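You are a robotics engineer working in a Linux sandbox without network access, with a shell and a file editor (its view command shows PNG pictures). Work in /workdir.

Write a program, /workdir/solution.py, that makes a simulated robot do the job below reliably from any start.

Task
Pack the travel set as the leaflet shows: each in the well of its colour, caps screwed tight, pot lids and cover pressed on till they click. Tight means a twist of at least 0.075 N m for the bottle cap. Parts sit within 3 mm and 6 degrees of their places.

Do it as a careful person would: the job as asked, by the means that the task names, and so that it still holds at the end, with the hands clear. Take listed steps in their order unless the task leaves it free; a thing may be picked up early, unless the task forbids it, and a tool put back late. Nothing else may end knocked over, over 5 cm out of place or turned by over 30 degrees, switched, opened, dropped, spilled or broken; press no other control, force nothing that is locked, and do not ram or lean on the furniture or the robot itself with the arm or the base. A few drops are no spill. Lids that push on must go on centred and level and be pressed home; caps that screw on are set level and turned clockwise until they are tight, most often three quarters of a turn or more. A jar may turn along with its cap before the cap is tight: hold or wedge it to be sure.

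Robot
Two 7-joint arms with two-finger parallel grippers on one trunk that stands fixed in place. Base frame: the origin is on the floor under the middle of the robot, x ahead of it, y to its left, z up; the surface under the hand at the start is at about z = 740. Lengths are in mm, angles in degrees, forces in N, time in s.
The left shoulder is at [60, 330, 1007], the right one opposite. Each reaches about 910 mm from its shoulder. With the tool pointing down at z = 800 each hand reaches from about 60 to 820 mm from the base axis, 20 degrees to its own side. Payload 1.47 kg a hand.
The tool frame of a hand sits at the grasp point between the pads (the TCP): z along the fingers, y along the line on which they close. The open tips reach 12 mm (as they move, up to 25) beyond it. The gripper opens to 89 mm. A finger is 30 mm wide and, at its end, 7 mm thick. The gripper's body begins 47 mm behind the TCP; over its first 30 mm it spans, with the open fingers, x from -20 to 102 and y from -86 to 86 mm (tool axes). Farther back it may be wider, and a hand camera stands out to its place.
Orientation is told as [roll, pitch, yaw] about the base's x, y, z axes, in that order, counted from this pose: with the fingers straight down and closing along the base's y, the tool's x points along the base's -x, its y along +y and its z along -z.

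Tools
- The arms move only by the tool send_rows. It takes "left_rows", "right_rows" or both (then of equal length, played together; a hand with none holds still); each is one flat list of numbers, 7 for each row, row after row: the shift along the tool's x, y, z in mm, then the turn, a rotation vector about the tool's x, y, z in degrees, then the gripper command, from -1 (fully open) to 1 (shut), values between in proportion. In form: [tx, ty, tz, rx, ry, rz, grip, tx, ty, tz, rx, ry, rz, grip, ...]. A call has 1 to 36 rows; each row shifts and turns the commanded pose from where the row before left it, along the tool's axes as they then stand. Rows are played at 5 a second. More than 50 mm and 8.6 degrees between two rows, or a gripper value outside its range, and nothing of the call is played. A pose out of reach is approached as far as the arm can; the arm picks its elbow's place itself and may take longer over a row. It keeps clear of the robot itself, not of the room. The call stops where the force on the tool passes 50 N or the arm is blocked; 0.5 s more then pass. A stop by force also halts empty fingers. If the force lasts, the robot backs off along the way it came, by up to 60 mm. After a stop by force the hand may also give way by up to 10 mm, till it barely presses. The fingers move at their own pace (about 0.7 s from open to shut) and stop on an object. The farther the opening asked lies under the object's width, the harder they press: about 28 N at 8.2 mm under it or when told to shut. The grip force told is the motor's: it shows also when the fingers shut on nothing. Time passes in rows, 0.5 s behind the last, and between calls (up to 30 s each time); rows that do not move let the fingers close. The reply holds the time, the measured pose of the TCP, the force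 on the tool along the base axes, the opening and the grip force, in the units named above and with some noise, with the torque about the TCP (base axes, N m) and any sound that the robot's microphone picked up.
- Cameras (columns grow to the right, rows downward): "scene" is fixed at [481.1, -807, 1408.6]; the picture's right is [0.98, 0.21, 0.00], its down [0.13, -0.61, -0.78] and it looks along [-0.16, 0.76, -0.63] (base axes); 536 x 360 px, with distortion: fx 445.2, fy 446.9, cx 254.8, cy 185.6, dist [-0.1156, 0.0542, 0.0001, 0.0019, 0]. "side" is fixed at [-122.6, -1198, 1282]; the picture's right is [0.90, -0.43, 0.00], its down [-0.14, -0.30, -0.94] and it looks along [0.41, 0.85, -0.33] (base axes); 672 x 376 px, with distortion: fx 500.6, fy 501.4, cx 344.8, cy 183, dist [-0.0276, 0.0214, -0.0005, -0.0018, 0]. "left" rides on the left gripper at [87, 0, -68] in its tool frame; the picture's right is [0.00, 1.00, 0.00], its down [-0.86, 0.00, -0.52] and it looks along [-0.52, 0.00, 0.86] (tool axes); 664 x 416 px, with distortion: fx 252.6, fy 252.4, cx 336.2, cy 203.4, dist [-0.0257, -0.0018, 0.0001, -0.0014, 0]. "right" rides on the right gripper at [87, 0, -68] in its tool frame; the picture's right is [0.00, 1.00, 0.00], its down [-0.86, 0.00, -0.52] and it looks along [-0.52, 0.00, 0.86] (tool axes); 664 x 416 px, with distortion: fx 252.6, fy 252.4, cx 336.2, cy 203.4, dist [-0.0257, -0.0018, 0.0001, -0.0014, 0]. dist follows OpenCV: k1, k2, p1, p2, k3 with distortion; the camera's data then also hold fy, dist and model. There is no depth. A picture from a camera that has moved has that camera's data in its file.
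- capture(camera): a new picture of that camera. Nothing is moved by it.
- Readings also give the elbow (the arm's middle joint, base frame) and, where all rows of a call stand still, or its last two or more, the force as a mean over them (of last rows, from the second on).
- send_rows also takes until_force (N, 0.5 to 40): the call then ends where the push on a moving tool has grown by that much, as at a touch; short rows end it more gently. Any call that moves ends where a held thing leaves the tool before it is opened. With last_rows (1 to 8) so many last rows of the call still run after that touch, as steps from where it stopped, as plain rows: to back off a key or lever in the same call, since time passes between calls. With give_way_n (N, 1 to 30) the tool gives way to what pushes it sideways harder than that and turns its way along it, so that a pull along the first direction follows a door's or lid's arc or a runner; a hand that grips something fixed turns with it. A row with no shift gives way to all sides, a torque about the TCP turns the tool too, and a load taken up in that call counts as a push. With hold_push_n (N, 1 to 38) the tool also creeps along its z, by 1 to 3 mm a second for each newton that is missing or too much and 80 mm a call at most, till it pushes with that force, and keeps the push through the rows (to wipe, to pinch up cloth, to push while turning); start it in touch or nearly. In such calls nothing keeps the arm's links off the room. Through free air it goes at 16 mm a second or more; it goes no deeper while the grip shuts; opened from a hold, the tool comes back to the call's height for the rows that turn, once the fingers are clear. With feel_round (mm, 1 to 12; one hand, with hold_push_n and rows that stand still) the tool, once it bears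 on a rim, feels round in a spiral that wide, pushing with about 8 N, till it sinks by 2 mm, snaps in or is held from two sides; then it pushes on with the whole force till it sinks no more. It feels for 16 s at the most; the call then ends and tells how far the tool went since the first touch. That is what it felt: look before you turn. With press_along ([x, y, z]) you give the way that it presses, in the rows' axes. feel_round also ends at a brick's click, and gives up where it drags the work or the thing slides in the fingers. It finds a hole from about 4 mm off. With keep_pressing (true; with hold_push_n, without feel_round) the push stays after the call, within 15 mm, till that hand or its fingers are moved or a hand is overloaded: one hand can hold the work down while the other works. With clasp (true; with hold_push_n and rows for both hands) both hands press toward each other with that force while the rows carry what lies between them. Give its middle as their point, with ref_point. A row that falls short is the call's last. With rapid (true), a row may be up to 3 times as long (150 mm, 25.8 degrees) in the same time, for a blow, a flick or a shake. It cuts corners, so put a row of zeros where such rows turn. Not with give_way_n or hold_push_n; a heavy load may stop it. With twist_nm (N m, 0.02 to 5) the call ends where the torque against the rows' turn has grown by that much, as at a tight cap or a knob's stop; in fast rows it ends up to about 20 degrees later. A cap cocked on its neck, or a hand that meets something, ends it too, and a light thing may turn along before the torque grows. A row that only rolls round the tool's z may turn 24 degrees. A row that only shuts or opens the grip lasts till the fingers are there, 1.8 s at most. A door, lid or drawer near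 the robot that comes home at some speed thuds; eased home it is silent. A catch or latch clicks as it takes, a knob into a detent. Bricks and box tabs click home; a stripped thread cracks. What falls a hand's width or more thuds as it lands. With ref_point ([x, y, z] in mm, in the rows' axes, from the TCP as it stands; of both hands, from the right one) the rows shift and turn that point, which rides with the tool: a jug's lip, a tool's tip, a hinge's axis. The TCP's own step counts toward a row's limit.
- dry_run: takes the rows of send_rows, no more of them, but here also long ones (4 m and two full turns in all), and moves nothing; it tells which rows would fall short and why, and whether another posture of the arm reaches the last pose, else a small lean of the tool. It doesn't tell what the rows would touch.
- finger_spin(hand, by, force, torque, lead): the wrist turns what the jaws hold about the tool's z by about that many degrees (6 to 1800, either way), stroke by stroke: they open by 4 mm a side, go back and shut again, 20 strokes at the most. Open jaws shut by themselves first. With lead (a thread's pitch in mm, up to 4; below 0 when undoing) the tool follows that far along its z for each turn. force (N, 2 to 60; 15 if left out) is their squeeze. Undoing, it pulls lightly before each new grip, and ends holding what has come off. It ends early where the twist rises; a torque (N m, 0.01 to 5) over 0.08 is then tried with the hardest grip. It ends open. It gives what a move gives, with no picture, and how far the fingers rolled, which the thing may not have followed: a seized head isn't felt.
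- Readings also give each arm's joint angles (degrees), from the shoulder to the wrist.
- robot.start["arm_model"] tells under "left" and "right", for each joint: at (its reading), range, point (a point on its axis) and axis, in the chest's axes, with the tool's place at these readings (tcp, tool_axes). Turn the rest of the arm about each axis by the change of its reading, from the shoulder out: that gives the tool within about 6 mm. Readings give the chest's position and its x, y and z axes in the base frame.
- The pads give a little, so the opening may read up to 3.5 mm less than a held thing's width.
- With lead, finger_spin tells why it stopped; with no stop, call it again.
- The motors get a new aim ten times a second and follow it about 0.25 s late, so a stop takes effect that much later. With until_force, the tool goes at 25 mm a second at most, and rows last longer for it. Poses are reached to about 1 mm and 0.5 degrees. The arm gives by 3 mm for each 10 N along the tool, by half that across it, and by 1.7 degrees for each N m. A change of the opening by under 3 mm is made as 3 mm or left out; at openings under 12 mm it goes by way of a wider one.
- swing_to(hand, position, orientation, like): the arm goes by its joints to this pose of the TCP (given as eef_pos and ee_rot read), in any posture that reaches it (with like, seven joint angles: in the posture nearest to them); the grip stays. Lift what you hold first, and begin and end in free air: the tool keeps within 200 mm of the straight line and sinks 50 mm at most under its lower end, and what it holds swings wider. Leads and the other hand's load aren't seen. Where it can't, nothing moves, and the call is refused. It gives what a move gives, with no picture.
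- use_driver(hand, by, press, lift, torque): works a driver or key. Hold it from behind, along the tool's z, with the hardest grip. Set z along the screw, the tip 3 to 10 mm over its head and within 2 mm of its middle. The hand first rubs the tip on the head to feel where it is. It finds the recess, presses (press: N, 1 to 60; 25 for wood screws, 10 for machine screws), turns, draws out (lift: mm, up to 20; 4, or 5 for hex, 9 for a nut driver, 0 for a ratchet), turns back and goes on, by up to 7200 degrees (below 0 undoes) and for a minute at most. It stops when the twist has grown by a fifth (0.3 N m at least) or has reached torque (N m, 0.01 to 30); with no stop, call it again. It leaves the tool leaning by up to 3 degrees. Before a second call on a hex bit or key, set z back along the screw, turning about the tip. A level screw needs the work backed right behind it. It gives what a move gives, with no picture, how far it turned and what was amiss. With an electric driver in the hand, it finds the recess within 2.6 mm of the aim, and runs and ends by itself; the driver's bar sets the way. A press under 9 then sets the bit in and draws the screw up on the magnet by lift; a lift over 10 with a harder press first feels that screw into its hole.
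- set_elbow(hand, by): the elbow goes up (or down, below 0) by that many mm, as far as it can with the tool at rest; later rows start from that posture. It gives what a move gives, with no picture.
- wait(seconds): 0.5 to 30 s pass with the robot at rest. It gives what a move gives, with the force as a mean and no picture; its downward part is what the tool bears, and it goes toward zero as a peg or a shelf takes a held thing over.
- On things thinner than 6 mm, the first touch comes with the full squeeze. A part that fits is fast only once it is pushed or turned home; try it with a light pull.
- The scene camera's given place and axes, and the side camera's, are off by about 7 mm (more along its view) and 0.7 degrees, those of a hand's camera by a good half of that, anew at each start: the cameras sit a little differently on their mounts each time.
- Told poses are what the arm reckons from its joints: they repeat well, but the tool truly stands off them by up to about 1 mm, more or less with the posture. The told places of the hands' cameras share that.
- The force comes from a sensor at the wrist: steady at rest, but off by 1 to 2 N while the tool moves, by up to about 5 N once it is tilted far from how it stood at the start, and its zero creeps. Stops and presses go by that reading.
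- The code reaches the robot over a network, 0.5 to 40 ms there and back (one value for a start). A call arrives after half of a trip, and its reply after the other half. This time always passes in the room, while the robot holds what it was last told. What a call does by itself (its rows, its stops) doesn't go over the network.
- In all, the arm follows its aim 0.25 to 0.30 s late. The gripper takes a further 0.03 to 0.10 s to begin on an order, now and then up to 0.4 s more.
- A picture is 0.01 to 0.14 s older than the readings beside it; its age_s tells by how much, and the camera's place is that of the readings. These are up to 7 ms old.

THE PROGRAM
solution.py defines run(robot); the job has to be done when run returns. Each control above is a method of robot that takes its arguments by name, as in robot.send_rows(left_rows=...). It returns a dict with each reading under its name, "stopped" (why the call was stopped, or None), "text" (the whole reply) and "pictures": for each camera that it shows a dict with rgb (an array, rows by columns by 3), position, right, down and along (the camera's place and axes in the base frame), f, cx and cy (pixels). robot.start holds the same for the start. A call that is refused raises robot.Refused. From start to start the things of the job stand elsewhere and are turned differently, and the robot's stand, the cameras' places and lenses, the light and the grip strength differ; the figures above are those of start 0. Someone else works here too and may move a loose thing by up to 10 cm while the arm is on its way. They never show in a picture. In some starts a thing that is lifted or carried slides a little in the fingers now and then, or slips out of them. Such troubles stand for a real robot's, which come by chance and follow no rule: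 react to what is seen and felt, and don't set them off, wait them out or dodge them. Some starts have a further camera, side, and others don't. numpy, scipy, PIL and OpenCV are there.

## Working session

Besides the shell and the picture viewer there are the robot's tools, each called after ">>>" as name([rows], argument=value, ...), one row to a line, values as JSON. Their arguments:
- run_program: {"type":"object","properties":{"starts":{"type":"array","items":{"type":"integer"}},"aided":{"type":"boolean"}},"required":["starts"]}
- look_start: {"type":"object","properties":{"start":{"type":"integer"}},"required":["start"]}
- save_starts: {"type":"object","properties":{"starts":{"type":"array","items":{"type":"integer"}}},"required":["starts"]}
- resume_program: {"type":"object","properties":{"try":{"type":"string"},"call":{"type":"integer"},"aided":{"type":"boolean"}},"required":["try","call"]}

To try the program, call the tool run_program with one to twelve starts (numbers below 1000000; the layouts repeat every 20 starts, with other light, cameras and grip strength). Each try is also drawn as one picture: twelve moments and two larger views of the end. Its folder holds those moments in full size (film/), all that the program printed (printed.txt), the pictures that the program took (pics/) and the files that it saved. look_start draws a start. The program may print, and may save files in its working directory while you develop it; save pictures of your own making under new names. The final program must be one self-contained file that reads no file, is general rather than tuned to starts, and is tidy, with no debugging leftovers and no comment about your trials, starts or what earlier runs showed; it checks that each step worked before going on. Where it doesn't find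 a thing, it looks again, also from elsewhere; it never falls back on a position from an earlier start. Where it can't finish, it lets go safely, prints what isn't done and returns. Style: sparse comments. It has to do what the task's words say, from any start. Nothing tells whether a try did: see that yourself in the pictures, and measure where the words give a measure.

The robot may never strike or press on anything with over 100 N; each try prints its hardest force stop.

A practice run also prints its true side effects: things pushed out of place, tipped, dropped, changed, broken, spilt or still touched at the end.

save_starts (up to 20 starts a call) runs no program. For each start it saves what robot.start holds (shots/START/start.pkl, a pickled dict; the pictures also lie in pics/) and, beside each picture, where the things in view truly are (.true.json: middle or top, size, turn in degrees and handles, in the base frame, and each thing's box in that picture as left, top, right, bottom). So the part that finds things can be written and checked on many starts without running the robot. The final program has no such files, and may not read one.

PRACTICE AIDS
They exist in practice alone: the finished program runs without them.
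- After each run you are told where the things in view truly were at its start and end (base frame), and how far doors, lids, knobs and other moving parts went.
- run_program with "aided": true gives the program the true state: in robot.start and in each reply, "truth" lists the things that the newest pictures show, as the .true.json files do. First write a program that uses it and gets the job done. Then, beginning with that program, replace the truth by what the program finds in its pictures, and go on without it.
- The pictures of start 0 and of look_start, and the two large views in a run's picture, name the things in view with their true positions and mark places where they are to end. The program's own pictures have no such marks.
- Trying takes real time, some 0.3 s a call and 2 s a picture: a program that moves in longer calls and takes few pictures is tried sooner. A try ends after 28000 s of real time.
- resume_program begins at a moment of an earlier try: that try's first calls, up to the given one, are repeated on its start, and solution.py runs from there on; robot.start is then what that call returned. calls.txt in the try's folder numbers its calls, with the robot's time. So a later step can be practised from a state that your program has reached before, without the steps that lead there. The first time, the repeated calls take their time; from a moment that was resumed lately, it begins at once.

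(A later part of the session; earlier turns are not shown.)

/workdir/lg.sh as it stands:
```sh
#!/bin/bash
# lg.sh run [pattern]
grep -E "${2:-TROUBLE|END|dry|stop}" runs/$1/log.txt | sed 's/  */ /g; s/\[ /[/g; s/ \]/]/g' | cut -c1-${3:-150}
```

```bash
cd /workdir && sed -n '275,366p' runs/015_start2/calls_full.txt | cut -c1-260 | sed 's/send_rows left //; s/<pack<_p//' | awk '{print}' | cut -c1-230
```

```text
275 move<put_in<pack [399.1, -48.0, 878.3] [-0.3, 1.8, 88.7] F[-0.2, 1.0, -0.2] M[-0.17, -0.04, 0.01] w24.8 f27.9 j[-21.4, 69.4, 95.0, 112.0, -69.4, 84.9, -0.3]  
276 feel<w<put_in [399.0, -47.1, 866.6] [-0.3, 1.8, 88.6] F[0.0, 1.2, -0.7] M[-0.19, 0.01, 0.02] w24.8 f27.2 j[-21.5, 69.9, 93.7, 112.9, -70.3, 83.7, -0.1]  
277 feel<w<put_in [399.6, -48.0, 862.7] [-0.3, 1.8, 88.7] F[0.3, 1.2, -0.4] M[-0.18, 0.06, 0.01] w24.8 f27.8 j[-21.3, 70.0, 93.2, 112.8, -70.6, 83.3, 0.0]  
278 feel<w<put_in [399.1, -48.2, 859.3] [-0.3, 1.8, 88.6] F[0.4, 1.1, -0.3] M[-0.19, 0.06, 0.01] w24.8 f27.4 j[-21.3, 70.1, 92.8, 113.0, -70.9, 83.0, 0.0]  
279 feel<w<put_in [399.3, -48.1, 856.2] [-0.3, 1.8, 88.6] F[0.1, 1.1, -0.6] M[-0.17, 0.01, 0.03] w24.8 f28.3 j[-21.2, 70.2, 92.4, 113.1, -71.2, 82.7, 0.1]  
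280 feel<w<put_in [399.5, -48.4, 846.0] [-0.3, 1.8, 88.6] F[-0.1, 0.6, 2.0] M[-0.12, 0.01, 0.03] w24.8 f27.4 j[-21.0, 71.7, 91.7, 113.4, -72.8, 82.5, 0.5]  
281 grip<release<put_in [399.6, -48.2, 844.2] [-0.2, 1.8, 88.6] F[0.0, 0.9, -0.5] M[-0.15, 0.0, 0.02] w34.9 f0.2 j[-21.1, 71.8, 91.6, 113.5, -72.9, 82.4, 0.5]  
282 move<rise<put_in [399.9, -48.1, 871.3] [-0.3, 1.8, 88.7] F[0.1, 0.8, -0.7] M[-0.14, 0.03, 0.01] w34.9 f0.0 j[-21.3, 69.7, 94.2, 112.3, -69.9, 84.2, -0.3]  
283 capture left _lk<confirm<pack 
284 move<travel<see_case [399.4, -48.3, 870.9] [0.4, 0.1, -118.3] F[0.2, 0.8, -0.7] M[-0.14, 0.03, 0.02] w34.9 f0.0 j[-19.5, 50.0, 82.7, 112.7, -54.2, 70.1, 145.9]  
285 capture left _lk<see_case<screw 
286 feel<w<screw [401.3, -47.4, 870.0] [0.3, 0.0, -118.3] F[0.2, 0.7, -0.5] M[-0.11, 0.03, 0.01] w34.9 f0.0 j[-19.6, 50.1, 82.6, 112.7, -54.3, 70.0, 145.6]  
287 feel<w<screw [401.0, -47.6, 866.6] [0.3, 0.1, -117.8] F[-0.2, 0.5, -0.3] M[-0.09, -0.02, 0.01] w34.9 f0.1 j[-19.3, 50.1, 82.0, 112.8, -54.4, 69.6, 146.2]  
288 feel<w<screw [401.2, -48.4, 863.3] [0.3, 0.1, -117.9] F[0.4, 0.7, -0.1] M[-0.12, 0.07, 0.01] w34.9 f0.0 j[-19.0, 50.3, 81.5, 112.7, -54.7, 69.3, 146.3]  
289 feel<w<screw [401.4, -48.5, 860.2] [0.3, 0.1, -117.9] F[0.2, 0.9, -0.2] M[-0.13, 0.03, 0.01] w34.9 f0.1 j[-18.8, 50.4, 81.1, 112.9, -54.9, 68.9, 146.4]  
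290 feel<w<screw [401.7, -48.3, 845.7] [0.3, 0.1, -117.9] F[0.0, 0.7, -0.5] M[-0.11, 0.0, 0.01] w34.9 f0.0 j[-18.0, 51.0, 79.2, 113.5, -56.1, 67.2, 146.8]  
291 grip<screw<pack [401.7, -48.2, 845.6] [0.3, 0.1, -117.9] F[-0.1, 0.8, -0.4] M[-0.13, 0.0, 0.01] w24.8 f27.5 j[-18.0, 51.0, 79.2, 113.5, -56.1, 67.2, 146.8]  
292 screw [401.6, -49.4, 845.1] [0.4, 0.0, -117.9] F[-2.0, 4.0, 10.4] M[-0.08, 0.08, 0.01] w24.8 f28.0 j[-17.8, 50.9, 79.0, 113.4, -56.1, 67.0, 146.8]  
293 screw [401.3, -50.0, 843.1] [-0.2, 0.0, 46.1] F[0.2, 1.3, 0.0] M[-0.16, 0.02, 0.01] w24.8 f27.7 j[-19.2, 65.1, 87.3, 112.1, -67.7, 78.5, -43.8] stopped in row 22 (left hand): the torque grew by the amount asked; the commanded 
294 tighten<screw<pack [401.7, -51.1, 842.8] [-0.4, -0.1, 42.0] F[-0.7, 4.1, 12.0] M[-0.01, 0.08, -0.02] w24.8 f28.0 j[-19.1, 65.4, 87.4, 112.0, -68.1, 78.6, -47.8]  
295 tighten<screw<pack [401.8, -51.6, 842.8] [-0.3, -0.2, 38.1] F[-0.6, 3.5, 11.5] M[-0.1, 0.02, 0.01] w24.8 f27.8 j[-18.8, 65.5, 87.4, 111.8, -68.2, 78.9, -51.6]  
296 tighten<screw<pack [401.6, -51.5, 842.6] [-0.6, -0.3, 34.1] F[-0.1, 3.4, 11.8] M[-0.03, 0.1, 0.03] w24.8 f27.6 j[-19.1, 65.8, 87.6, 112.1, -68.6, 78.8, -55.4]  
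297 tighten<screw<pack [401.6, -51.8, 842.5] [-0.5, -0.2, 29.9] F[-0.2, 3.7, 11.2] M[-0.04, 0.06, 0.02] w24.8 f28.1 j[-19.0, 66.0, 87.7, 111.9, -68.7, 79.0, -59.7]  
298 tighten<screw<pack [401.4, -51.7, 842.5] [-0.4, -0.2, 26.0] F[0.7, 2.4, 11.0] M[-0.1, 0.03, 0.03] w24.8 f28.3 j[-19.0, 66.2, 87.9, 111.9, -68.8, 79.2, -63.4]  
299 relax<screw<pack [401.4, -51.4, 842.5] [-0.5, -0.1, 26.0] F[0.3, 0.7, 4.5] M[-0.22, 0.06, 0.01] w24.8 f28.2 j[-19.2, 66.1, 87.8, 112.0, -68.7, 79.0, -63.6]  
300 relax<screw<pack [401.2, -50.9, 842.7] [-0.4, -0.2, 26.0] F[0.8, 0.2, 1.9] M[-0.26, 0.01, 0.01] w24.8 f28.7 j[-19.2, 66.0, 87.8, 112.1, -68.6, 79.1, -63.5]  
301 relax<screw<pack [401.3, -49.9, 842.6] [-0.2, -0.1, 26.0] F[-0.1, 0.4, -0.2] M[-0.2, 0.04, 0.02] w24.8 f27.8 j[-19.3, 66.0, 87.8, 112.1, -68.4, 79.2, -63.6]  
302 grip<screw<pack [401.3, -49.9, 842.6] [-0.2, -0.1, 26.0] F[0.3, 0.7, -0.7] M[-0.1, 0.04, 0.02] w34.9 f0.0 j[-19.3, 66.0, 87.8, 112.1, -68.4, 79.2, -63.6]  
303 move<screw<pack [401.3, -48.5, 842.3] [0.0, 0.1, -117.8] F[0.1, 0.8, -0.3] M[-0.11, 0.01, 0.0] w34.9 f0.1 j[-11.1, 35.8, 66.1, 115.2, -40.4, 56.0, 137.9]  
304 grip<screw<pack [401.4, -48.5, 842.4] [0.0, 0.1, -117.8] F[0.1, 0.5, -0.2] M[-0.09, 0.0, 0.01] w24.8 f28.4 j[-11.1, 35.9, 66.1, 115.2, -40.4, 56.0, 137.9]  
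305 screw [401.7, -50.1, 842.0] [0.2, 0.2, -117.8] F[-1.0, 3.2, 10.7] M[-0.02, 0.06, 0.01] w24.8 f28.4 j[-10.6, 36.0, 65.7, 114.9, -40.5, 56.0, 138.0]  
306 screw [401.7, -50.0, 842.0] [0.0, 0.1, -130.5] F[0.2, 0.8, -0.1] M[-0.11, 0.05, 0.01] w24.8 f27.9 j[-11.2, 36.7, 66.5, 114.8, -41.3, 56.5, 125.7] stopped in row 3 (left hand): the torque grew by the amount asked; the commanded
307 tighten<screw<pack [402.7, -51.0, 841.6] [0.2, 0.2, -134.5] F[-1.6, 4.4, 13.1] M[-0.03, 0.05, 0.03] w24.8 f28.1 j[-11.1, 37.4, 66.7, 114.5, -42.0, 56.8, 122.1]  
308 tighten<screw<pack [402.7, -51.2, 841.6] [0.2, 0.2, -138.3] F[-1.5, 3.7, 11.9] M[-0.03, 0.11, 0.04] w24.8 f27.7 j[-11.4, 37.8, 67.2, 114.5, -42.6, 56.9, 118.7]  
309 tighten<screw<pack [402.7, -51.2, 841.4] [0.4, 0.2, -142.2] F[-0.4, 2.4, 11.2] M[-0.03, 0.08, 0.03] w24.8 f27.6 j[-11.9, 38.1, 67.7, 114.7, -43.2, 56.9, 115.2]  
310 tighten<screw<pack [402.6, -51.4, 841.5] [0.4, 0.4, -146.2] F[-0.3, 2.9, 12.2] M[0.03, 0.11, 0.03] w24.8 f27.8 j[-11.9, 38.5, 68.0, 114.5, -43.8, 57.3, 111.6]  
311 tighten<screw<pack [402.8, -51.5, 841.4] [0.3, 0.2, -150.2] F[-0.3, 3.1, 12.3] M[-0.01, 0.05, 0.03] w24.8 f27.6 j[-12.2, 39.1, 68.4, 114.3, -44.1, 57.7, 107.8]  
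312 relax<screw<pack [402.2, -51.1, 841.7] [0.3, 0.2, -150.6] F[0.6, 0.6, 3.0] M[-0.23, 0.0, 0.02] w24.8 f28.3 j[-12.3, 38.9, 68.5, 114.5, -44.0, 57.5, 107.3]  
313 relax<screw<pack [401.9, -50.7, 841.6] [0.1, 0.2, -150.6] F[0.2, 0.1, -0.3] M[-0.18, 0.0, 0.02] w24.8 f27.7 j[-12.4, 38.8, 68.5, 114.6, -43.8, 57.7, 107.2]  
314 grip<screw<pack [401.8, -50.4, 841.3] [0.1, 0.2, -150.6] F[0.1, 0.5, -0.7] M[-0.1, 0.03, 0.01] w34.9 f0.0 j[-12.4, 38.8, 68.5, 114.6, -43.8, 57.7, 107.2]  
315 move<screw<pack [401.9, -47.4, 842.8] [0.0, -0.1, -117.7] F[0.0, 0.8, -0.9] M[-0.12, 0.01, 0.01] w34.9 f0.1 j[-9.9, 33.5, 63.9, 115.7, -37.4, 54.4, 135.9]  
316 grip<screw<pack [401.8, -47.4, 842.9] [0.0, -0.2, -117.7] F[0.0, 0.6, -0.5] M[-0.11, 0.01, 0.01] w24.8 f27.7 j[-9.9, 33.5, 63.9, 115.7, -37.4, 54.4, 135.9]  
317 screw [402.8, -49.0, 842.3] [0.1, -0.2, -117.7] F[-1.0, 2.9, 10.1] M[-0.07, 0.06, 0.0] w24.8 f28.1 j[-9.4, 33.8, 63.5, 115.3, -37.6, 54.3, 136.0]  
318 screw [403.3, -50.2, 841.7] [0.2, -0.1, 176.8] F[0.2, 0.7, 1.3] M[-0.09, -0.01, 0.01] w24.8 f27.9 j[-13.7, 41.2, 70.5, 114.1, -45.9, 59.3, 75.6] stopped in row 8 (left hand): the torque grew by the amount asked; the commanded 
319 tighten<screw<pack [403.8, -51.5, 841.4] [0.3, 0.1, 172.8] F[-0.3, 1.9, 12.1] M[0.04, 0.09, 0.03] w24.8 f27.8 j[-13.7, 41.8, 70.7, 113.9, -46.7, 59.5, 72.1]  
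320 tighten<screw<pack [403.6, -51.8, 841.3] [0.4, 0.5, 168.7] F[-0.2, 1.9, 12.0] M[-0.01, 0.02, 0.02] w24.8 f27.6 j[-14.0, 42.1, 71.2, 114.1, -47.5, 59.4, 68.5]  
321 tighten<screw<pack [403.9, -52.0, 841.2] [0.5, 0.4, 164.9] F[-0.3, 1.8, 11.9] M[0.01, 0.0, -0.01] w24.8 f27.2 j[-14.3, 42.7, 71.6, 114.0, -47.9, 59.7, 64.9]  
322 tighten<screw<pack [403.9, -52.4, 841.1] [0.3, 0.3, 160.6] F[-1.2, 1.5, 12.2] M[-0.14, 0.01, 0.01] w24.8 f27.6 j[-14.2, 43.3, 71.9, 113.6, -48.3, 60.4, 60.8]  
323 tighten<screw<pack [404.0, -52.3, 841.0] [0.5, 0.5, 156.7] F[-1.0, 0.8, 11.7] M[-0.11, 0.05, 0.02] w24.8 f27.8 j[-14.7, 43.7, 72.4, 113.8, -48.9, 60.4, 57.2]  
324 relax<screw<pack [403.5, -50.7, 841.4] [0.3, 0.2, 156.6] F[-0.1, -0.1, 3.2] M[-0.21, -0.05, 0.02] w24.8 f28.4 j[-14.8, 43.4, 72.4, 113.9, -48.6, 60.6, 57.0]  
325 relax<screw<pack [403.3, -50.4, 841.4] [0.4, 0.2, 156.7] F[0.3, -0.6, 2.0] M[-0.28, -0.07, 0.03] w24.8 f28.0 j[-14.9, 43.4, 72.4, 114.0, -48.5, 60.5, 57.0]  
326 relax<screw<pack [402.6, -49.5, 841.5] [0.2, 0.1, 156.7] F[0.1, 0.6, 0.1] M[-0.22, 0.0, 0.02] w24.8 f27.8 j[-14.9, 43.3, 72.4, 114.1, -48.4, 60.7, 56.9]  
327 grip<screw<pack [402.5, -49.5, 841.4] [0.2, 0.0, 156.7] F[0.0, 1.0, -0.6] M[-0.17, -0.01, 0.02] w35.2 f0.0 j[-14.9, 43.3, 72.4, 114.1, -48.4, 60.7, 56.9]  
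328 move<screw<pack [402.8, -48.8, 843.2] [0.2, -0.2, -117.9] F[0.1, 0.8, -0.4] M[-0.12, 0.01, 0.01] w35.2 f0.0 j[-6.6, 30.5, 59.6, 115.8, -33.3, 52.4, 133.1]  
329 grip<screw<pack [402.8, -48.7, 843.2] [0.2, -0.2, -117.9] F[0.0, 0.8, -0.4] M[-0.11, -0.01, 0.0] w24.8 f27.7 j[-6.6, 30.5, 59.6, 115.9, -33.4, 52.4, 133.1]  
330 screw [402.8, -50.0, 842.8] [0.3, -0.1, -117.9] F[-1.5, 3.2, 11.0] M[0.01, 0.14, 0.01] w24.8 f28.0 j[-6.2, 30.6, 59.3, 115.6, -33.5, 52.4, 133.2]  
331 screw [402.6, -49.9, 841.3] [0.1, 0.4, 104.1] F[0.0, 0.9, 0.0] M[-0.09, -0.01, 0.01] w24.8 f27.6 j[-16.1, 46.1, 74.7, 114.0, -51.3, 62.5, 6.0] stopped in row 16 (left hand): the torque grew by the amount asked; the commanded p
332 tighten<screw<pack [403.4, -52.1, 841.0] [-0.2, 0.7, 99.9] F[-1.1, 3.8, 12.9] M[0.0, 0.01, 0.01] w24.8 f27.6 j[-15.9, 46.7, 74.9, 113.7, -52.1, 62.6, 2.4]  
333 tighten<screw<pack [403.2, -52.5, 841.0] [-0.3, 0.6, 96.1] F[0.0, 3.3, 12.2] M[-0.09, 0.02, 0.02] w24.8 f27.7 j[-15.9, 47.1, 75.1, 113.6, -52.5, 63.0, -1.2]  
334 tighten<screw<pack [403.0, -52.6, 840.9] [-0.4, 0.7, 92.0] F[0.0, 2.9, 12.1] M[-0.11, 0.04, 0.03] w24.8 f27.5 j[-16.1, 47.5, 75.5, 113.6, -53.0, 63.3, -5.0]  
335 tighten<screw<pack [403.2, -52.5, 840.8] [-0.4, 0.8, 87.9] F[-0.2, 2.4, 12.3] M[-0.07, 0.08, 0.04] w24.8 f28.1 j[-16.5, 48.1, 75.9, 113.7, -53.5, 63.5, -8.9]  
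336 tighten<screw<pack [403.4, -52.5, 840.7] [-0.2, 0.7, 84.1] F[-1.1, 2.2, 12.2] M[-0.11, 0.05, 0.01] w24.8 f27.7 j[-16.5, 48.6, 76.2, 113.4, -53.8, 64.0, -12.6]  
337 tighten<screw<pack [403.1, -52.4, 840.6] [-0.3, 0.8, 79.8] F[0.2, 2.5, 12.2] M[-0.12, 0.09, 0.03] w24.8 f27.5 j[-16.7, 49.1, 76.6, 113.5, -54.3, 64.2, -16.6]  
338 tighten<screw<pack [403.1, -52.6, 840.6] [-0.3, 0.7, 75.9] F[0.2, 2.4, 11.7] M[-0.06, 0.07, 0.03] w24.8 f27.8 j[-16.7, 49.6, 76.8, 113.3, -54.6, 64.7, -20.3]  
339 tighten<screw<pack [402.6, -52.2, 840.4] [-0.5, 0.5, 71.9] F[-0.3, 1.8, 10.4] M[-0.06, 0.13, 0.03] w24.8 f28.4 j[-16.8, 49.9, 77.1, 113.4, -55.2, 65.0, -23.9]  
340 tighten<screw<pack [402.7, -52.4, 840.2] [-0.5, 0.5, 68.0] F[0.6, 2.2, 11.9] M[-0.04, 0.11, 0.03] w24.8 f28.0 j[-16.9, 50.4, 77.4, 113.3, -55.6, 65.3, -27.6]  
341 tighten<screw<pack [402.9, -52.5, 840.2] [-0.4, 0.5, 63.8] F[-0.2, 1.5, 12.0] M[-0.09, 0.09, 0.04] w24.8 f28.0 j[-17.0, 50.9, 77.7, 113.1, -55.9, 65.8, -31.7]  
342 relax<screw<pack [402.3, -51.8, 840.4] [-0.7, 0.7, 63.9] F[0.8, 0.0, 3.3] M[-0.15, 0.0, 0.02] w24.8 f28.0 j[-17.4, 50.7, 77.9, 113.7, -55.9, 65.3, -31.6]  
343 relax<screw<pack [402.7, -50.7, 840.6] [-0.4, 0.7, 63.8] F[-0.2, -0.3, 0.4] M[-0.17, 0.08, 0.02] w24.8 f28.1 j[-17.5, 50.7, 77.9, 113.6, -55.7, 65.5, -31.8]  
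344 grip<screw<pack [402.6, -50.7, 840.5] [-0.4, 0.7, 63.8] F[0.2, 0.6, -0.2] M[-0.1, 0.03, 0.01] w35.5 f0.0 j[-17.5, 50.7, 77.9, 113.6, -55.7, 65.5, -31.8]  
345 move<screw<pack [401.4, -48.0, 840.1] [-0.1, 0.3, -117.7] F[-0.2, 0.5, -0.2] M[-0.08, -0.04, 0.02] w35.5 f0.1 j[0.6, 26.0, 51.1, 116.5, -26.8, 50.0, 129.0]  
346 grip<screw<pack [401.5, -48.2, 840.3] [-0.1, 0.3, -117.8] F[0.1, 0.3, 0.3] M[-0.11, -0.02, 0.0] w24.8 f27.9 j[0.5, 26.0, 51.2, 116.5, -26.8, 50.0, 129.0]  
347 screw [402.1, -49.3, 839.5] [0.0, 0.4, -117.7] F[-0.6, 1.7, 8.8] M[-0.01, 0.15, 0.01] w24.8 f27.9 j[0.9, 26.3, 50.8, 116.1, -27.1, 50.0, 129.2]  
348 screw [401.0, -51.1, 837.8] [0.1, 0.0, 82.7] F[0.1, 0.4, 0.5] M[-0.14, 0.09, 0.02] w24.8 f28.2 j[-13.9, 43.1, 71.5, 114.0, -48.1, 60.4, -16.8] stopped in row 18 (left hand): the torque grew by the amount asked; the commanded p
349 tighten<screw<pack [401.3, -52.5, 837.5] [0.0, 0.1, 78.7] F[-2.1, 2.9, 11.3] M[-0.02, 0.1, 0.0] w24.8 f27.9 j[-13.9, 43.7, 71.7, 113.7, -48.8, 60.6, -20.5]  
350 tighten<screw<pack [401.5, -52.6, 837.4] [0.0, 0.3, 74.6] F[-1.8, 2.8, 11.3] M[-0.05, 0.16, -0.01] w24.8 f28.1 j[-14.2, 44.3, 72.2, 113.8, -49.3, 60.8, -24.4]  
351 tighten<screw<pack [401.5, -52.7, 837.3] [-0.1, 0.2, 70.8] F[-1.2, 1.8, 12.7] M[-0.06, 0.17, 0.01] w24.8 f27.5 j[-14.4, 44.8, 72.5, 113.7, -49.8, 61.1, -27.9]  
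352 tighten<screw<pack [401.5, -52.8, 837.2] [-0.2, 0.3, 66.6] F[-0.6, 2.2, 12.5] M[-0.05, 0.12, 0.01] w24.8 f28.1 j[-14.6, 45.3, 72.9, 113.7, -50.4, 61.4, -31.8]  
353 tighten<screw<pack [401.6, -53.0, 837.1] [-0.1, 0.3, 62.7] F[-0.1, 1.7, 12.0] M[-0.06, 0.1, 0.02] w24.8 f28.1 j[-14.7, 45.8, 73.3, 113.5, -50.8, 61.8, -35.5]  
354 relax<screw<pack [401.2, -52.1, 837.4] [-0.3, 0.5, 62.8] F[0.7, 0.0, 3.0] M[-0.18, -0.01, 0.01] w24.8 f27.9 j[-15.3, 45.5, 73.5, 114.1, -50.8, 61.3, -35.4]  
355 relax<screw<pack [401.4, -50.9, 837.6] [-0.1, 0.4, 62.7] F[0.1, 0.1, 0.1] M[-0.15, 0.03, 0.02] w24.8 f27.9 j[-15.3, 45.5, 73.5, 114.1, -50.7, 61.5, -35.6]  
356 grip<screw<pack [401.5, -51.0, 837.6] [0.3, 0.1, 62.7] F[0.0, 0.6, -0.2] M[-0.09, 0.01, 0.01] w35.5 f0.0 j[-14.8, 45.6, 73.3, 113.5, -50.4, 62.2, -35.7]  
357 move<screw<pack [401.9, -48.3, 839.4] [-0.1, 0.3, -117.7] F[-0.1, 0.8, -0.3] M[-0.12, -0.01, 0.0] w35.5 f0.0 j[6.6, 23.3, 44.2, 116.7, -22.0, 48.5, 125.7]  
358 grip<screw<pack [401.9, -48.4, 839.4] [-0.1, 0.3, -117.7] F[0.2, 0.3, -0.3] M[-0.13, 0.02, 0.01] w24.8 f28.1 j[6.6, 23.3, 44.2, 116.7, -22.0, 48.5, 125.7]  
359 screw [402.2, -49.3, 839.0] [0.0, 0.4, -117.7] F[-1.3, 2.2, 8.7] M[0.0, 0.11, 0.0] w24.8 f27.6 j[6.9, 23.6, 44.0, 116.4, -22.2, 48.5, 125.9]  
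360 screw [402.1, -49.8, 839.0] [0.1, 0.4, -125.4] F[-0.4, 0.7, 0.4] M[-0.11, 0.06, -0.03] w24.8 f28.6 j[6.5, 23.7, 44.5, 116.5, -22.6, 48.4, 118.6] stopped in row 3 (left hand): the torque grew by the amount asked; the commanded 
361 tighten<screw<pack [403.6, -50.8, 838.6] [0.3, 0.4, -129.0] F[-2.6, 3.7, 12.8] M[-0.01, 0.15, 0.09] w24.8 f27.7 j[6.3, 24.1, 44.8, 116.3, -23.3, 48.3, 115.4]  
362 tighten<screw<pack [403.7, -51.0, 838.6] [0.2, 0.6, -130.5] F[-2.1, 2.2, 11.9] M[-0.08, 0.08, 0.08] w24.8 f27.6 j[6.2, 24.2, 45.0, 116.1, -23.6, 48.5, 114.1]  
363 tighten<screw<pack [403.7, -51.0, 838.5] [0.4, 0.6, -131.9] F[-1.6, 2.2, 12.4] M[-0.01, 0.18, 0.07] w24.8 f27.9 j[6.0, 24.2, 45.1, 116.4, -23.8, 48.2, 112.8]  
364 tighten<screw<pack [404.0, -50.8, 838.6] [0.4, 0.4, -133.8] F[-1.3, 1.3, 10.1] M[-0.1, 0.09, 0.07] w24.8 f27.9 j[5.5, 24.3, 45.5, 116.4, -23.7, 48.2, 110.8]  
365 tighten<screw<pack [404.2, -51.5, 838.6] [0.3, 0.5, -135.2] F[-2.1, 1.9, 12.1] M[-0.05, 0.1, 0.08] w24.8 f28.0 j[5.6, 24.5, 45.6, 116.1, -24.0, 48.5, 109.7]  
366 tighten<screw<pack [404.4, -51.8, 838.6] [0.2, 0.6, -136.5] F[-1.9, 2.2, 12.0] M[-0.09, 0.12, 0.08] w24.8 f27.7 j[5.6, 24.7, 45.7, 115.9, -24.3, 48.8, 108.5]  
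```

```bash
cd /workdir; grep -n "^385\|^ *385" runs/015_start2/calls.txt | cut -c1-400; grep -l finger_spin runs/*/solution.py; ls
```

```text
385:385 576.3 s send_rows
runs/005_start0/solution.py
base.py
build.py
cal0.npy
dev.py
dev_survey.py
fallback_v1.py
geo.py
lg.sh
lib.py
load.py
mont.py
off.py
pics
prep.py
runs
shots
solution.py
src
start0
t1.py
t2.py
t3.py
t4.py
t5.py
t6.py
truth.py
v1.py
v2.py
v3.py
```

```bash
cd /workdir && ./lg.sh 015_start5 "." 170 | grep -n -i "pink cap\|TROUBLE" | head -40; echo; ./lg.sh 015_start17 "." 170 | grep -i "yellow\|TROUBLE\|heard\|feel" | tail -60
```

```text
7:[44 57s] found pink cap [368.7 18.8 754.5] y23.7 t1.9
59:[110 144s] PACK pink cap
60:[113 147s] fit recheck pink cap 1 [369. 18.7 754.5] y23.7 t1.8 d [0.3 -0. -0.] [0. 0. 0.] s0.95 n42
61:[113 147s] fit recheck pink cap 18 [368.9 18.7 754.5] y23.3 t0.8 d [-0.1 -0. 0.] [1.3 0.9 -0.4] s0.97 n483
63:[119 154s] take pink cap right w24.8 yaw -126 j7 12.1 [-0.5 0. 21.9]
64:[120 154s] fit learn_hold pink cap 1 [369.5 19.3 754.7] y-126.4 t0.8 d [0.9 0. -0.1] [-0. -0. -0.] s0.95 n37
67:[123 157s] fit check_hold pink cap 1 [453.8 -31.3 852.6] y-89.9 t0.3 d [-2.8 -0. 2.7] [-0. 0. 0.] s0.90 n36
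68:[123 157s] fit check_hold pink cap 1 [453.8 -32.6 851.] y-89.9 t8.9 d [-4.1 0. 4.3] [-0. -9.2 0.] s1.00 n41
69:[123 157s] fit check_hold pink cap 1 [453.8 -32.6 851.1] y-89.9 t8.4 d [-10. 0. 4.2] [-0. -8.7 0.] s1.00 n41
70:[123 157s] fit check_hold pink cap 1 [453.8 -32.7 850.9] y-89.9 t8.7 d [1.8 0. 4.4] [-0. -8.9 -0.] s1.00 n41
71:[123 157s] fit check_hold pink cap 1 [453.9 -32.8 850.9] y-89.9 t7.4 d [-4.3 0. -1.6] [-0. -7.7 -0.] s1.00 n40
72:[123 157s] fit check_hold pink cap 1 [453.9 -32.8 850.9] y-89.9 t7.4 d [-4.2 0. 10.3] [-0. -7.7 0.] s1.00 n41
77:[132 166s] fit confirm pink cap 1 [454.1 -28.9 822.5] y-90.0 t0.0 d [0. 0. 0.] [0. 0. -0.] s0.00 n0
81:[140 175s] TROUBLE the fingers missed the pink cap
91:[164 200s] PACK pink cap
92:[168 210s] fit recheck pink cap 1 [454.7 -30.1 825.1] y-89.9 t0.2 d [0. 0. 0.] [-0. 0. 0.] s0.00 n0
93:[168 210s] TROUBLE the pink cap isn't where it was
103:[198 242s] PACK pink cap
104:[202 253s] fit recheck pink cap 1 [454.7 -30.1 825.1] y-89.9 t0.2 d [0. 0. 0.] [-0. 0. 0.] s0.00 n0
105:[202 253s] TROUBLE the pink cap isn't where it was
115:[226 277s] TROUBLE gave up on the pink cap

[425 629s] fit check_hold yellow lid 1 [408.7 -64.3 851.9] y-90.9 t10.9 d [4.1 0.3 4.8] [-0. -10.8 -0.] s0.77 n54
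[425 629s] fit base_offset yellow pot 1 [407.9 -68.6 769.5] y-90.7 t0.0 d [0.2 -0.1 -0.] [-0. 0. 0.] s1.00 n49
[431 636s] feel put_in right [408. -65.6 814.6] left 4.6 off [0.7 0.] [-0.8 -0.4 0.4]
[433 637s] fit check_hold yellow lid 1 [408.4 -69.6 852.3] y-90.9 t0.3 d [0. 0.1 0.4] [-0. 0. 0.] s0.83 n54
[433 637s] fit base_offset yellow pot 1 [408.8 -68.7 769.5] y-91.0 t0.0 d [0.5 -0.1 -0.] [-0. 0. 0.] s1.00 n49
[439 644s] feel put_in right [408.6 -66.2 813.4] left 3.4 off [0.1 -0.3] [-0.8 -0.3 0.2]
[441 646s] fit check_hold yellow lid 1 [408.5 -67.7 852.6] y-91.4 t0.3 d [0.5 0.1 -0.2] [-0. 0. -0.] s0.80 n51
[441 646s] fit base_offset yellow pot 1 [409.2 -68.6 769.5] y-91.0 t0.0 d [0.5 -0.4 -0.] [0. 0. 0.] s0.98 n49
[447 652s] feel put_in right [411. -65.6 816.9] left 6.9 off [0.6 0.2] [-0.7 -0.5 0.8]
[449 654s] fit check_hold yellow lid 1 [409.3 -68.5 852.2] y-91.3 t0.2 d [0.2 0.1 0.3] [-0. 0. -0.] s0.88 n56
[449 654s] fit base_offset yellow pot 1 [409.3 -68.7 769.5] y-91.1 t0.0 d [0.5 -0.2 -0.] [0. 0. 0.] s0.98 n48
[455 660s] feel put_in right [409.5 -64.6 814.9] left 4.9 off [0.2 0.1] [-0.6 -0.2 0.5]
[457 662s] fit check_hold yellow lid 1 [409.3 -68.2 853.] y-90.8 t0.4 d [0.5 0.1 -0.5] [-0. 0. 0.] s0.75 n49
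[457 662s] fit base_offset yellow pot 1 [410. -68.8 769.5] y-91.2 t0.0 d [0.5 -0.2 -0.] [0. 0. -0.] s0.98 n48
[463 668s] feel put_in right [408.8 -66.2 813.2] left 3.2 off [0.2 0.3] [-0.9 -0.9 1.3]
[465 670s] fit check_hold yellow lid 1 [409. -68.6 851.7] y-91.2 t0.3 d [-0.1 0.1 0.3] [-0. 0. 0.] s0.79 n52
[465 670s] fit base_offset yellow pot 1 [409.9 -68.7 769.5] y-91.2 t0.0 d [0.6 -0.2 -0.] [0. 0. -0.] s1.00 n48
[471 676s] feel put_in right [409.6 -67.9 819.] left 9.0 off [-0.1 -0.3] [-0.5 -0.6 0.7]
[473 678s] fit check_hold yellow lid 1 [410.3 -67.6 852.3] y-91.2 t0.2 d [0.2 0.1 -0.2] [-0. 0. -0.] s0.82 n53
[473 678s] fit base_offset yellow pot 1 [410. -69.7 769.5] y-91.3 t0.0 d [0.4 -0.7 -0.] [0. 0. -0.] s1.00 n50
[479 684s] feel put_in right [413.3 -66.6 818.5] left 8.5 off [0.7 0.2] [-0.7 -0.4 0.4]
[481 685s] fit check_hold yellow lid 1 [409.3 -70.5 851.9] y-91.7 t0.1 d [-0.4 0.1 0.6] [-0. 0. 0.] s0.88 n57
[481 685s] fit base_offset yellow pot 1 [409.9 -69.6 769.5] y-91.3 t0.0 d [0.5 -0.5 -0.] [-0. 0. 0.] s1.00 n50
[487 692s] feel put_in right [409.6 -64.1 814.2] left 4.2 off [0.1 -0.4] [-0.8 -0.2 0.2]
[489 694s] fit check_hold yellow lid 1 [409.9 -70.3 851.7] y-91.3 t0.4 d [-0.7 0.1 0.7] [-0. 0. 0.] s0.79 n52
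[489 694s] fit base_offset yellow pot 1 [410. -69.4 769.5] y-91.3 t0.0 d [0.4 -0.2 -0.] [-0. 0. 0.] s0.98 n48
[495 700s] feel put_in right [407.5 -66.3 813.1] left 3.1 off [0.7 0.4] [0.3 -0.3 1.3]
[497 702s] fit check_hold yellow lid 1 [409.3 -69.2 852.2] y-91.2 t0.3 d [0.2 0.2 0.2] [-0. 0. 0.] s0.83 n53
[497 702s] fit base_offset yellow pot 1 [408.8 -69.4 769.5] y-91.3 t0.0 d [-0.3 -0.1 -0.] [0. -0. -0.] s1.00 n50
[503 708s] feel put_in right [408.8 -70.1 818.8] left 8.8 off [-0. -0.1] [-0.2 -0.3 0.2]
[503 708s] TROUBLE the yellow lid doesn't go in
[508 713s] fit check_hold yellow lid 1 [310.5 -116.7 848.8] y-90.2 t0.3 d [-2.3 0.1 3.1] [-0. 0. -0.] s0.44 n30
[508 713s] fit check_hold yellow lid 1 [310.6 -113.3 848.9] y-90.2 t11.8 d [1.2 0.2 3.1] [-0. -12. -0.] s0.85 n58
[508 713s] fit check_hold yellow lid 1 [310.6 -113.2 848.9] y-90.2 t11.6 d [-4.8 0.2 3.] [-0. -11.9 -0.] s0.85 n58
[508 713s] fit check_hold yellow lid 1 [310.6 -113.3 848.8] y-90.2 t12.3 d [7.1 0.2 3.2] [-0. -12.5 -0.] s0.85 n58
[508 713s] fit check_hold yellow lid 1 [310.6 -113.3 848.8] y-90.2 t11.9 d [1.1 0.2 -2.8] [-0. -12.1 -0.] s0.85 n58
[508 713s] fit check_hold yellow lid 1 [310.6 -113.2 849.] y-90.2 t11.5 d [1.3 0.2 9.] [-0. -11.8 -0.] s0.85 n58
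[513 720s] feel set_aside right [309.5 -118.5 775.8] left -1.6 off [0. -0.6] [-0.5 -0.5 0.3]
[535 744s] found yellow lid [309.8 -113.4 753.2] y4.8 t6.9
[535 744s] PACK yellow lid
[539 756s] fit recheck yellow lid 1 [309.1 -112.9 753.2] y5.0 t6.9 d [-0.7 0.4 -0.] [0. 0. 0.1] s0.98 n59
[539 756s] fit recheck yellow lid 9 [309.5 -113.2 752.4] y4.9 t7.0 d [0.3 -0.3 -0.7] [0.1 -0.3 -0.1] s0.98 n323
[544 762s] feel pick right [307.9 -111.1 774.1] left 0.6 off [-0.1 0.5] [-0.7 -0.8 0.6]
[545 764s] take yellow lid right w36.0 yaw -40 j7 -81.5 [0.1 0. 22.]
[546 764s] fit learn_hold yellow lid 1 [311.4 -114.2 749.7] y-40.3 t6.9 d [-1.8 0.1 3.] [-0. 0.1 -0.] s0.94 n60
[549 768s] fit check_hold yellow lid 1 [410.4 -71.4 850.8] y-91.3 t0.1 d [-1. 0.2 1.7] [-0. 0.1 0.] s0.88 n57
[549 768s] fit check_hold yellow lid 1 [410.4 -70.3 852.1] y-91.3 t2.0 d [0.1 0.2 0.3] [-0. 2.1 0.] s0.91 n59
[549 768s] fit check_hold yellow lid 1 [410.5 -70. 852.4] y-91.3 t2.5 d [-5.7 0.2 0.] [-0. 2.6 0.] s0.92 n59
[549 768s] fit check_hold yellow lid 1 [410.5 -69.9 852.5] y-91.3 t2.7 d [6.4 0.2 -0.1] [-0. 2.8 0.] s0.94 n60
[549 768s] fit check_hold yellow lid 1 [410.4 -70.4 851.9] y-91.3 t1.8 d [-0.1 0.2 -5.5] [-0. 1.9 0.] s0.92 n60
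[549 768s] fit check_hold yellow lid 1 [410.4 -70.1 852.3] y-91.3 t2.3 d [0.2 0.2 6.1] [-0. 2.4 0.] s0.91 n59
[549 768s] fit base_offset yellow pot 1 [409.2 -68.8 769.5] y-91.2 t0.0 d [-0.2 -0.1 -0.] [0. 0. -0.] s1.00 n50
[555 775s] feel put_in right [409.6 -65.7 815.6] left 1.8 off [0.3 0.6] [-1.2 -0.4 1.3]
[558 778s] fit confirm yellow lid 1 [409.6 -69.1 787.2] y-91.2 t2.4 d [0.5 -0.4 -0.1] [-1.9 1.5 0.] s1.00 n33
[564 785s] feel press right [408.5 -69.1 823.5] left 6.6 off [-0.5 -0.6] [-0.8 -0.4 0.8]
[577 800s] ['heard: snap'] ['relax', 'press', 'pack']
[580 804s] TROUBLE the yellow lid doesn't click
[610 839s] PACK yellow lid
[610 839s] TROUBLE no hand can get at it
[634 865s] TROUBLE gave up on the yellow lid
```

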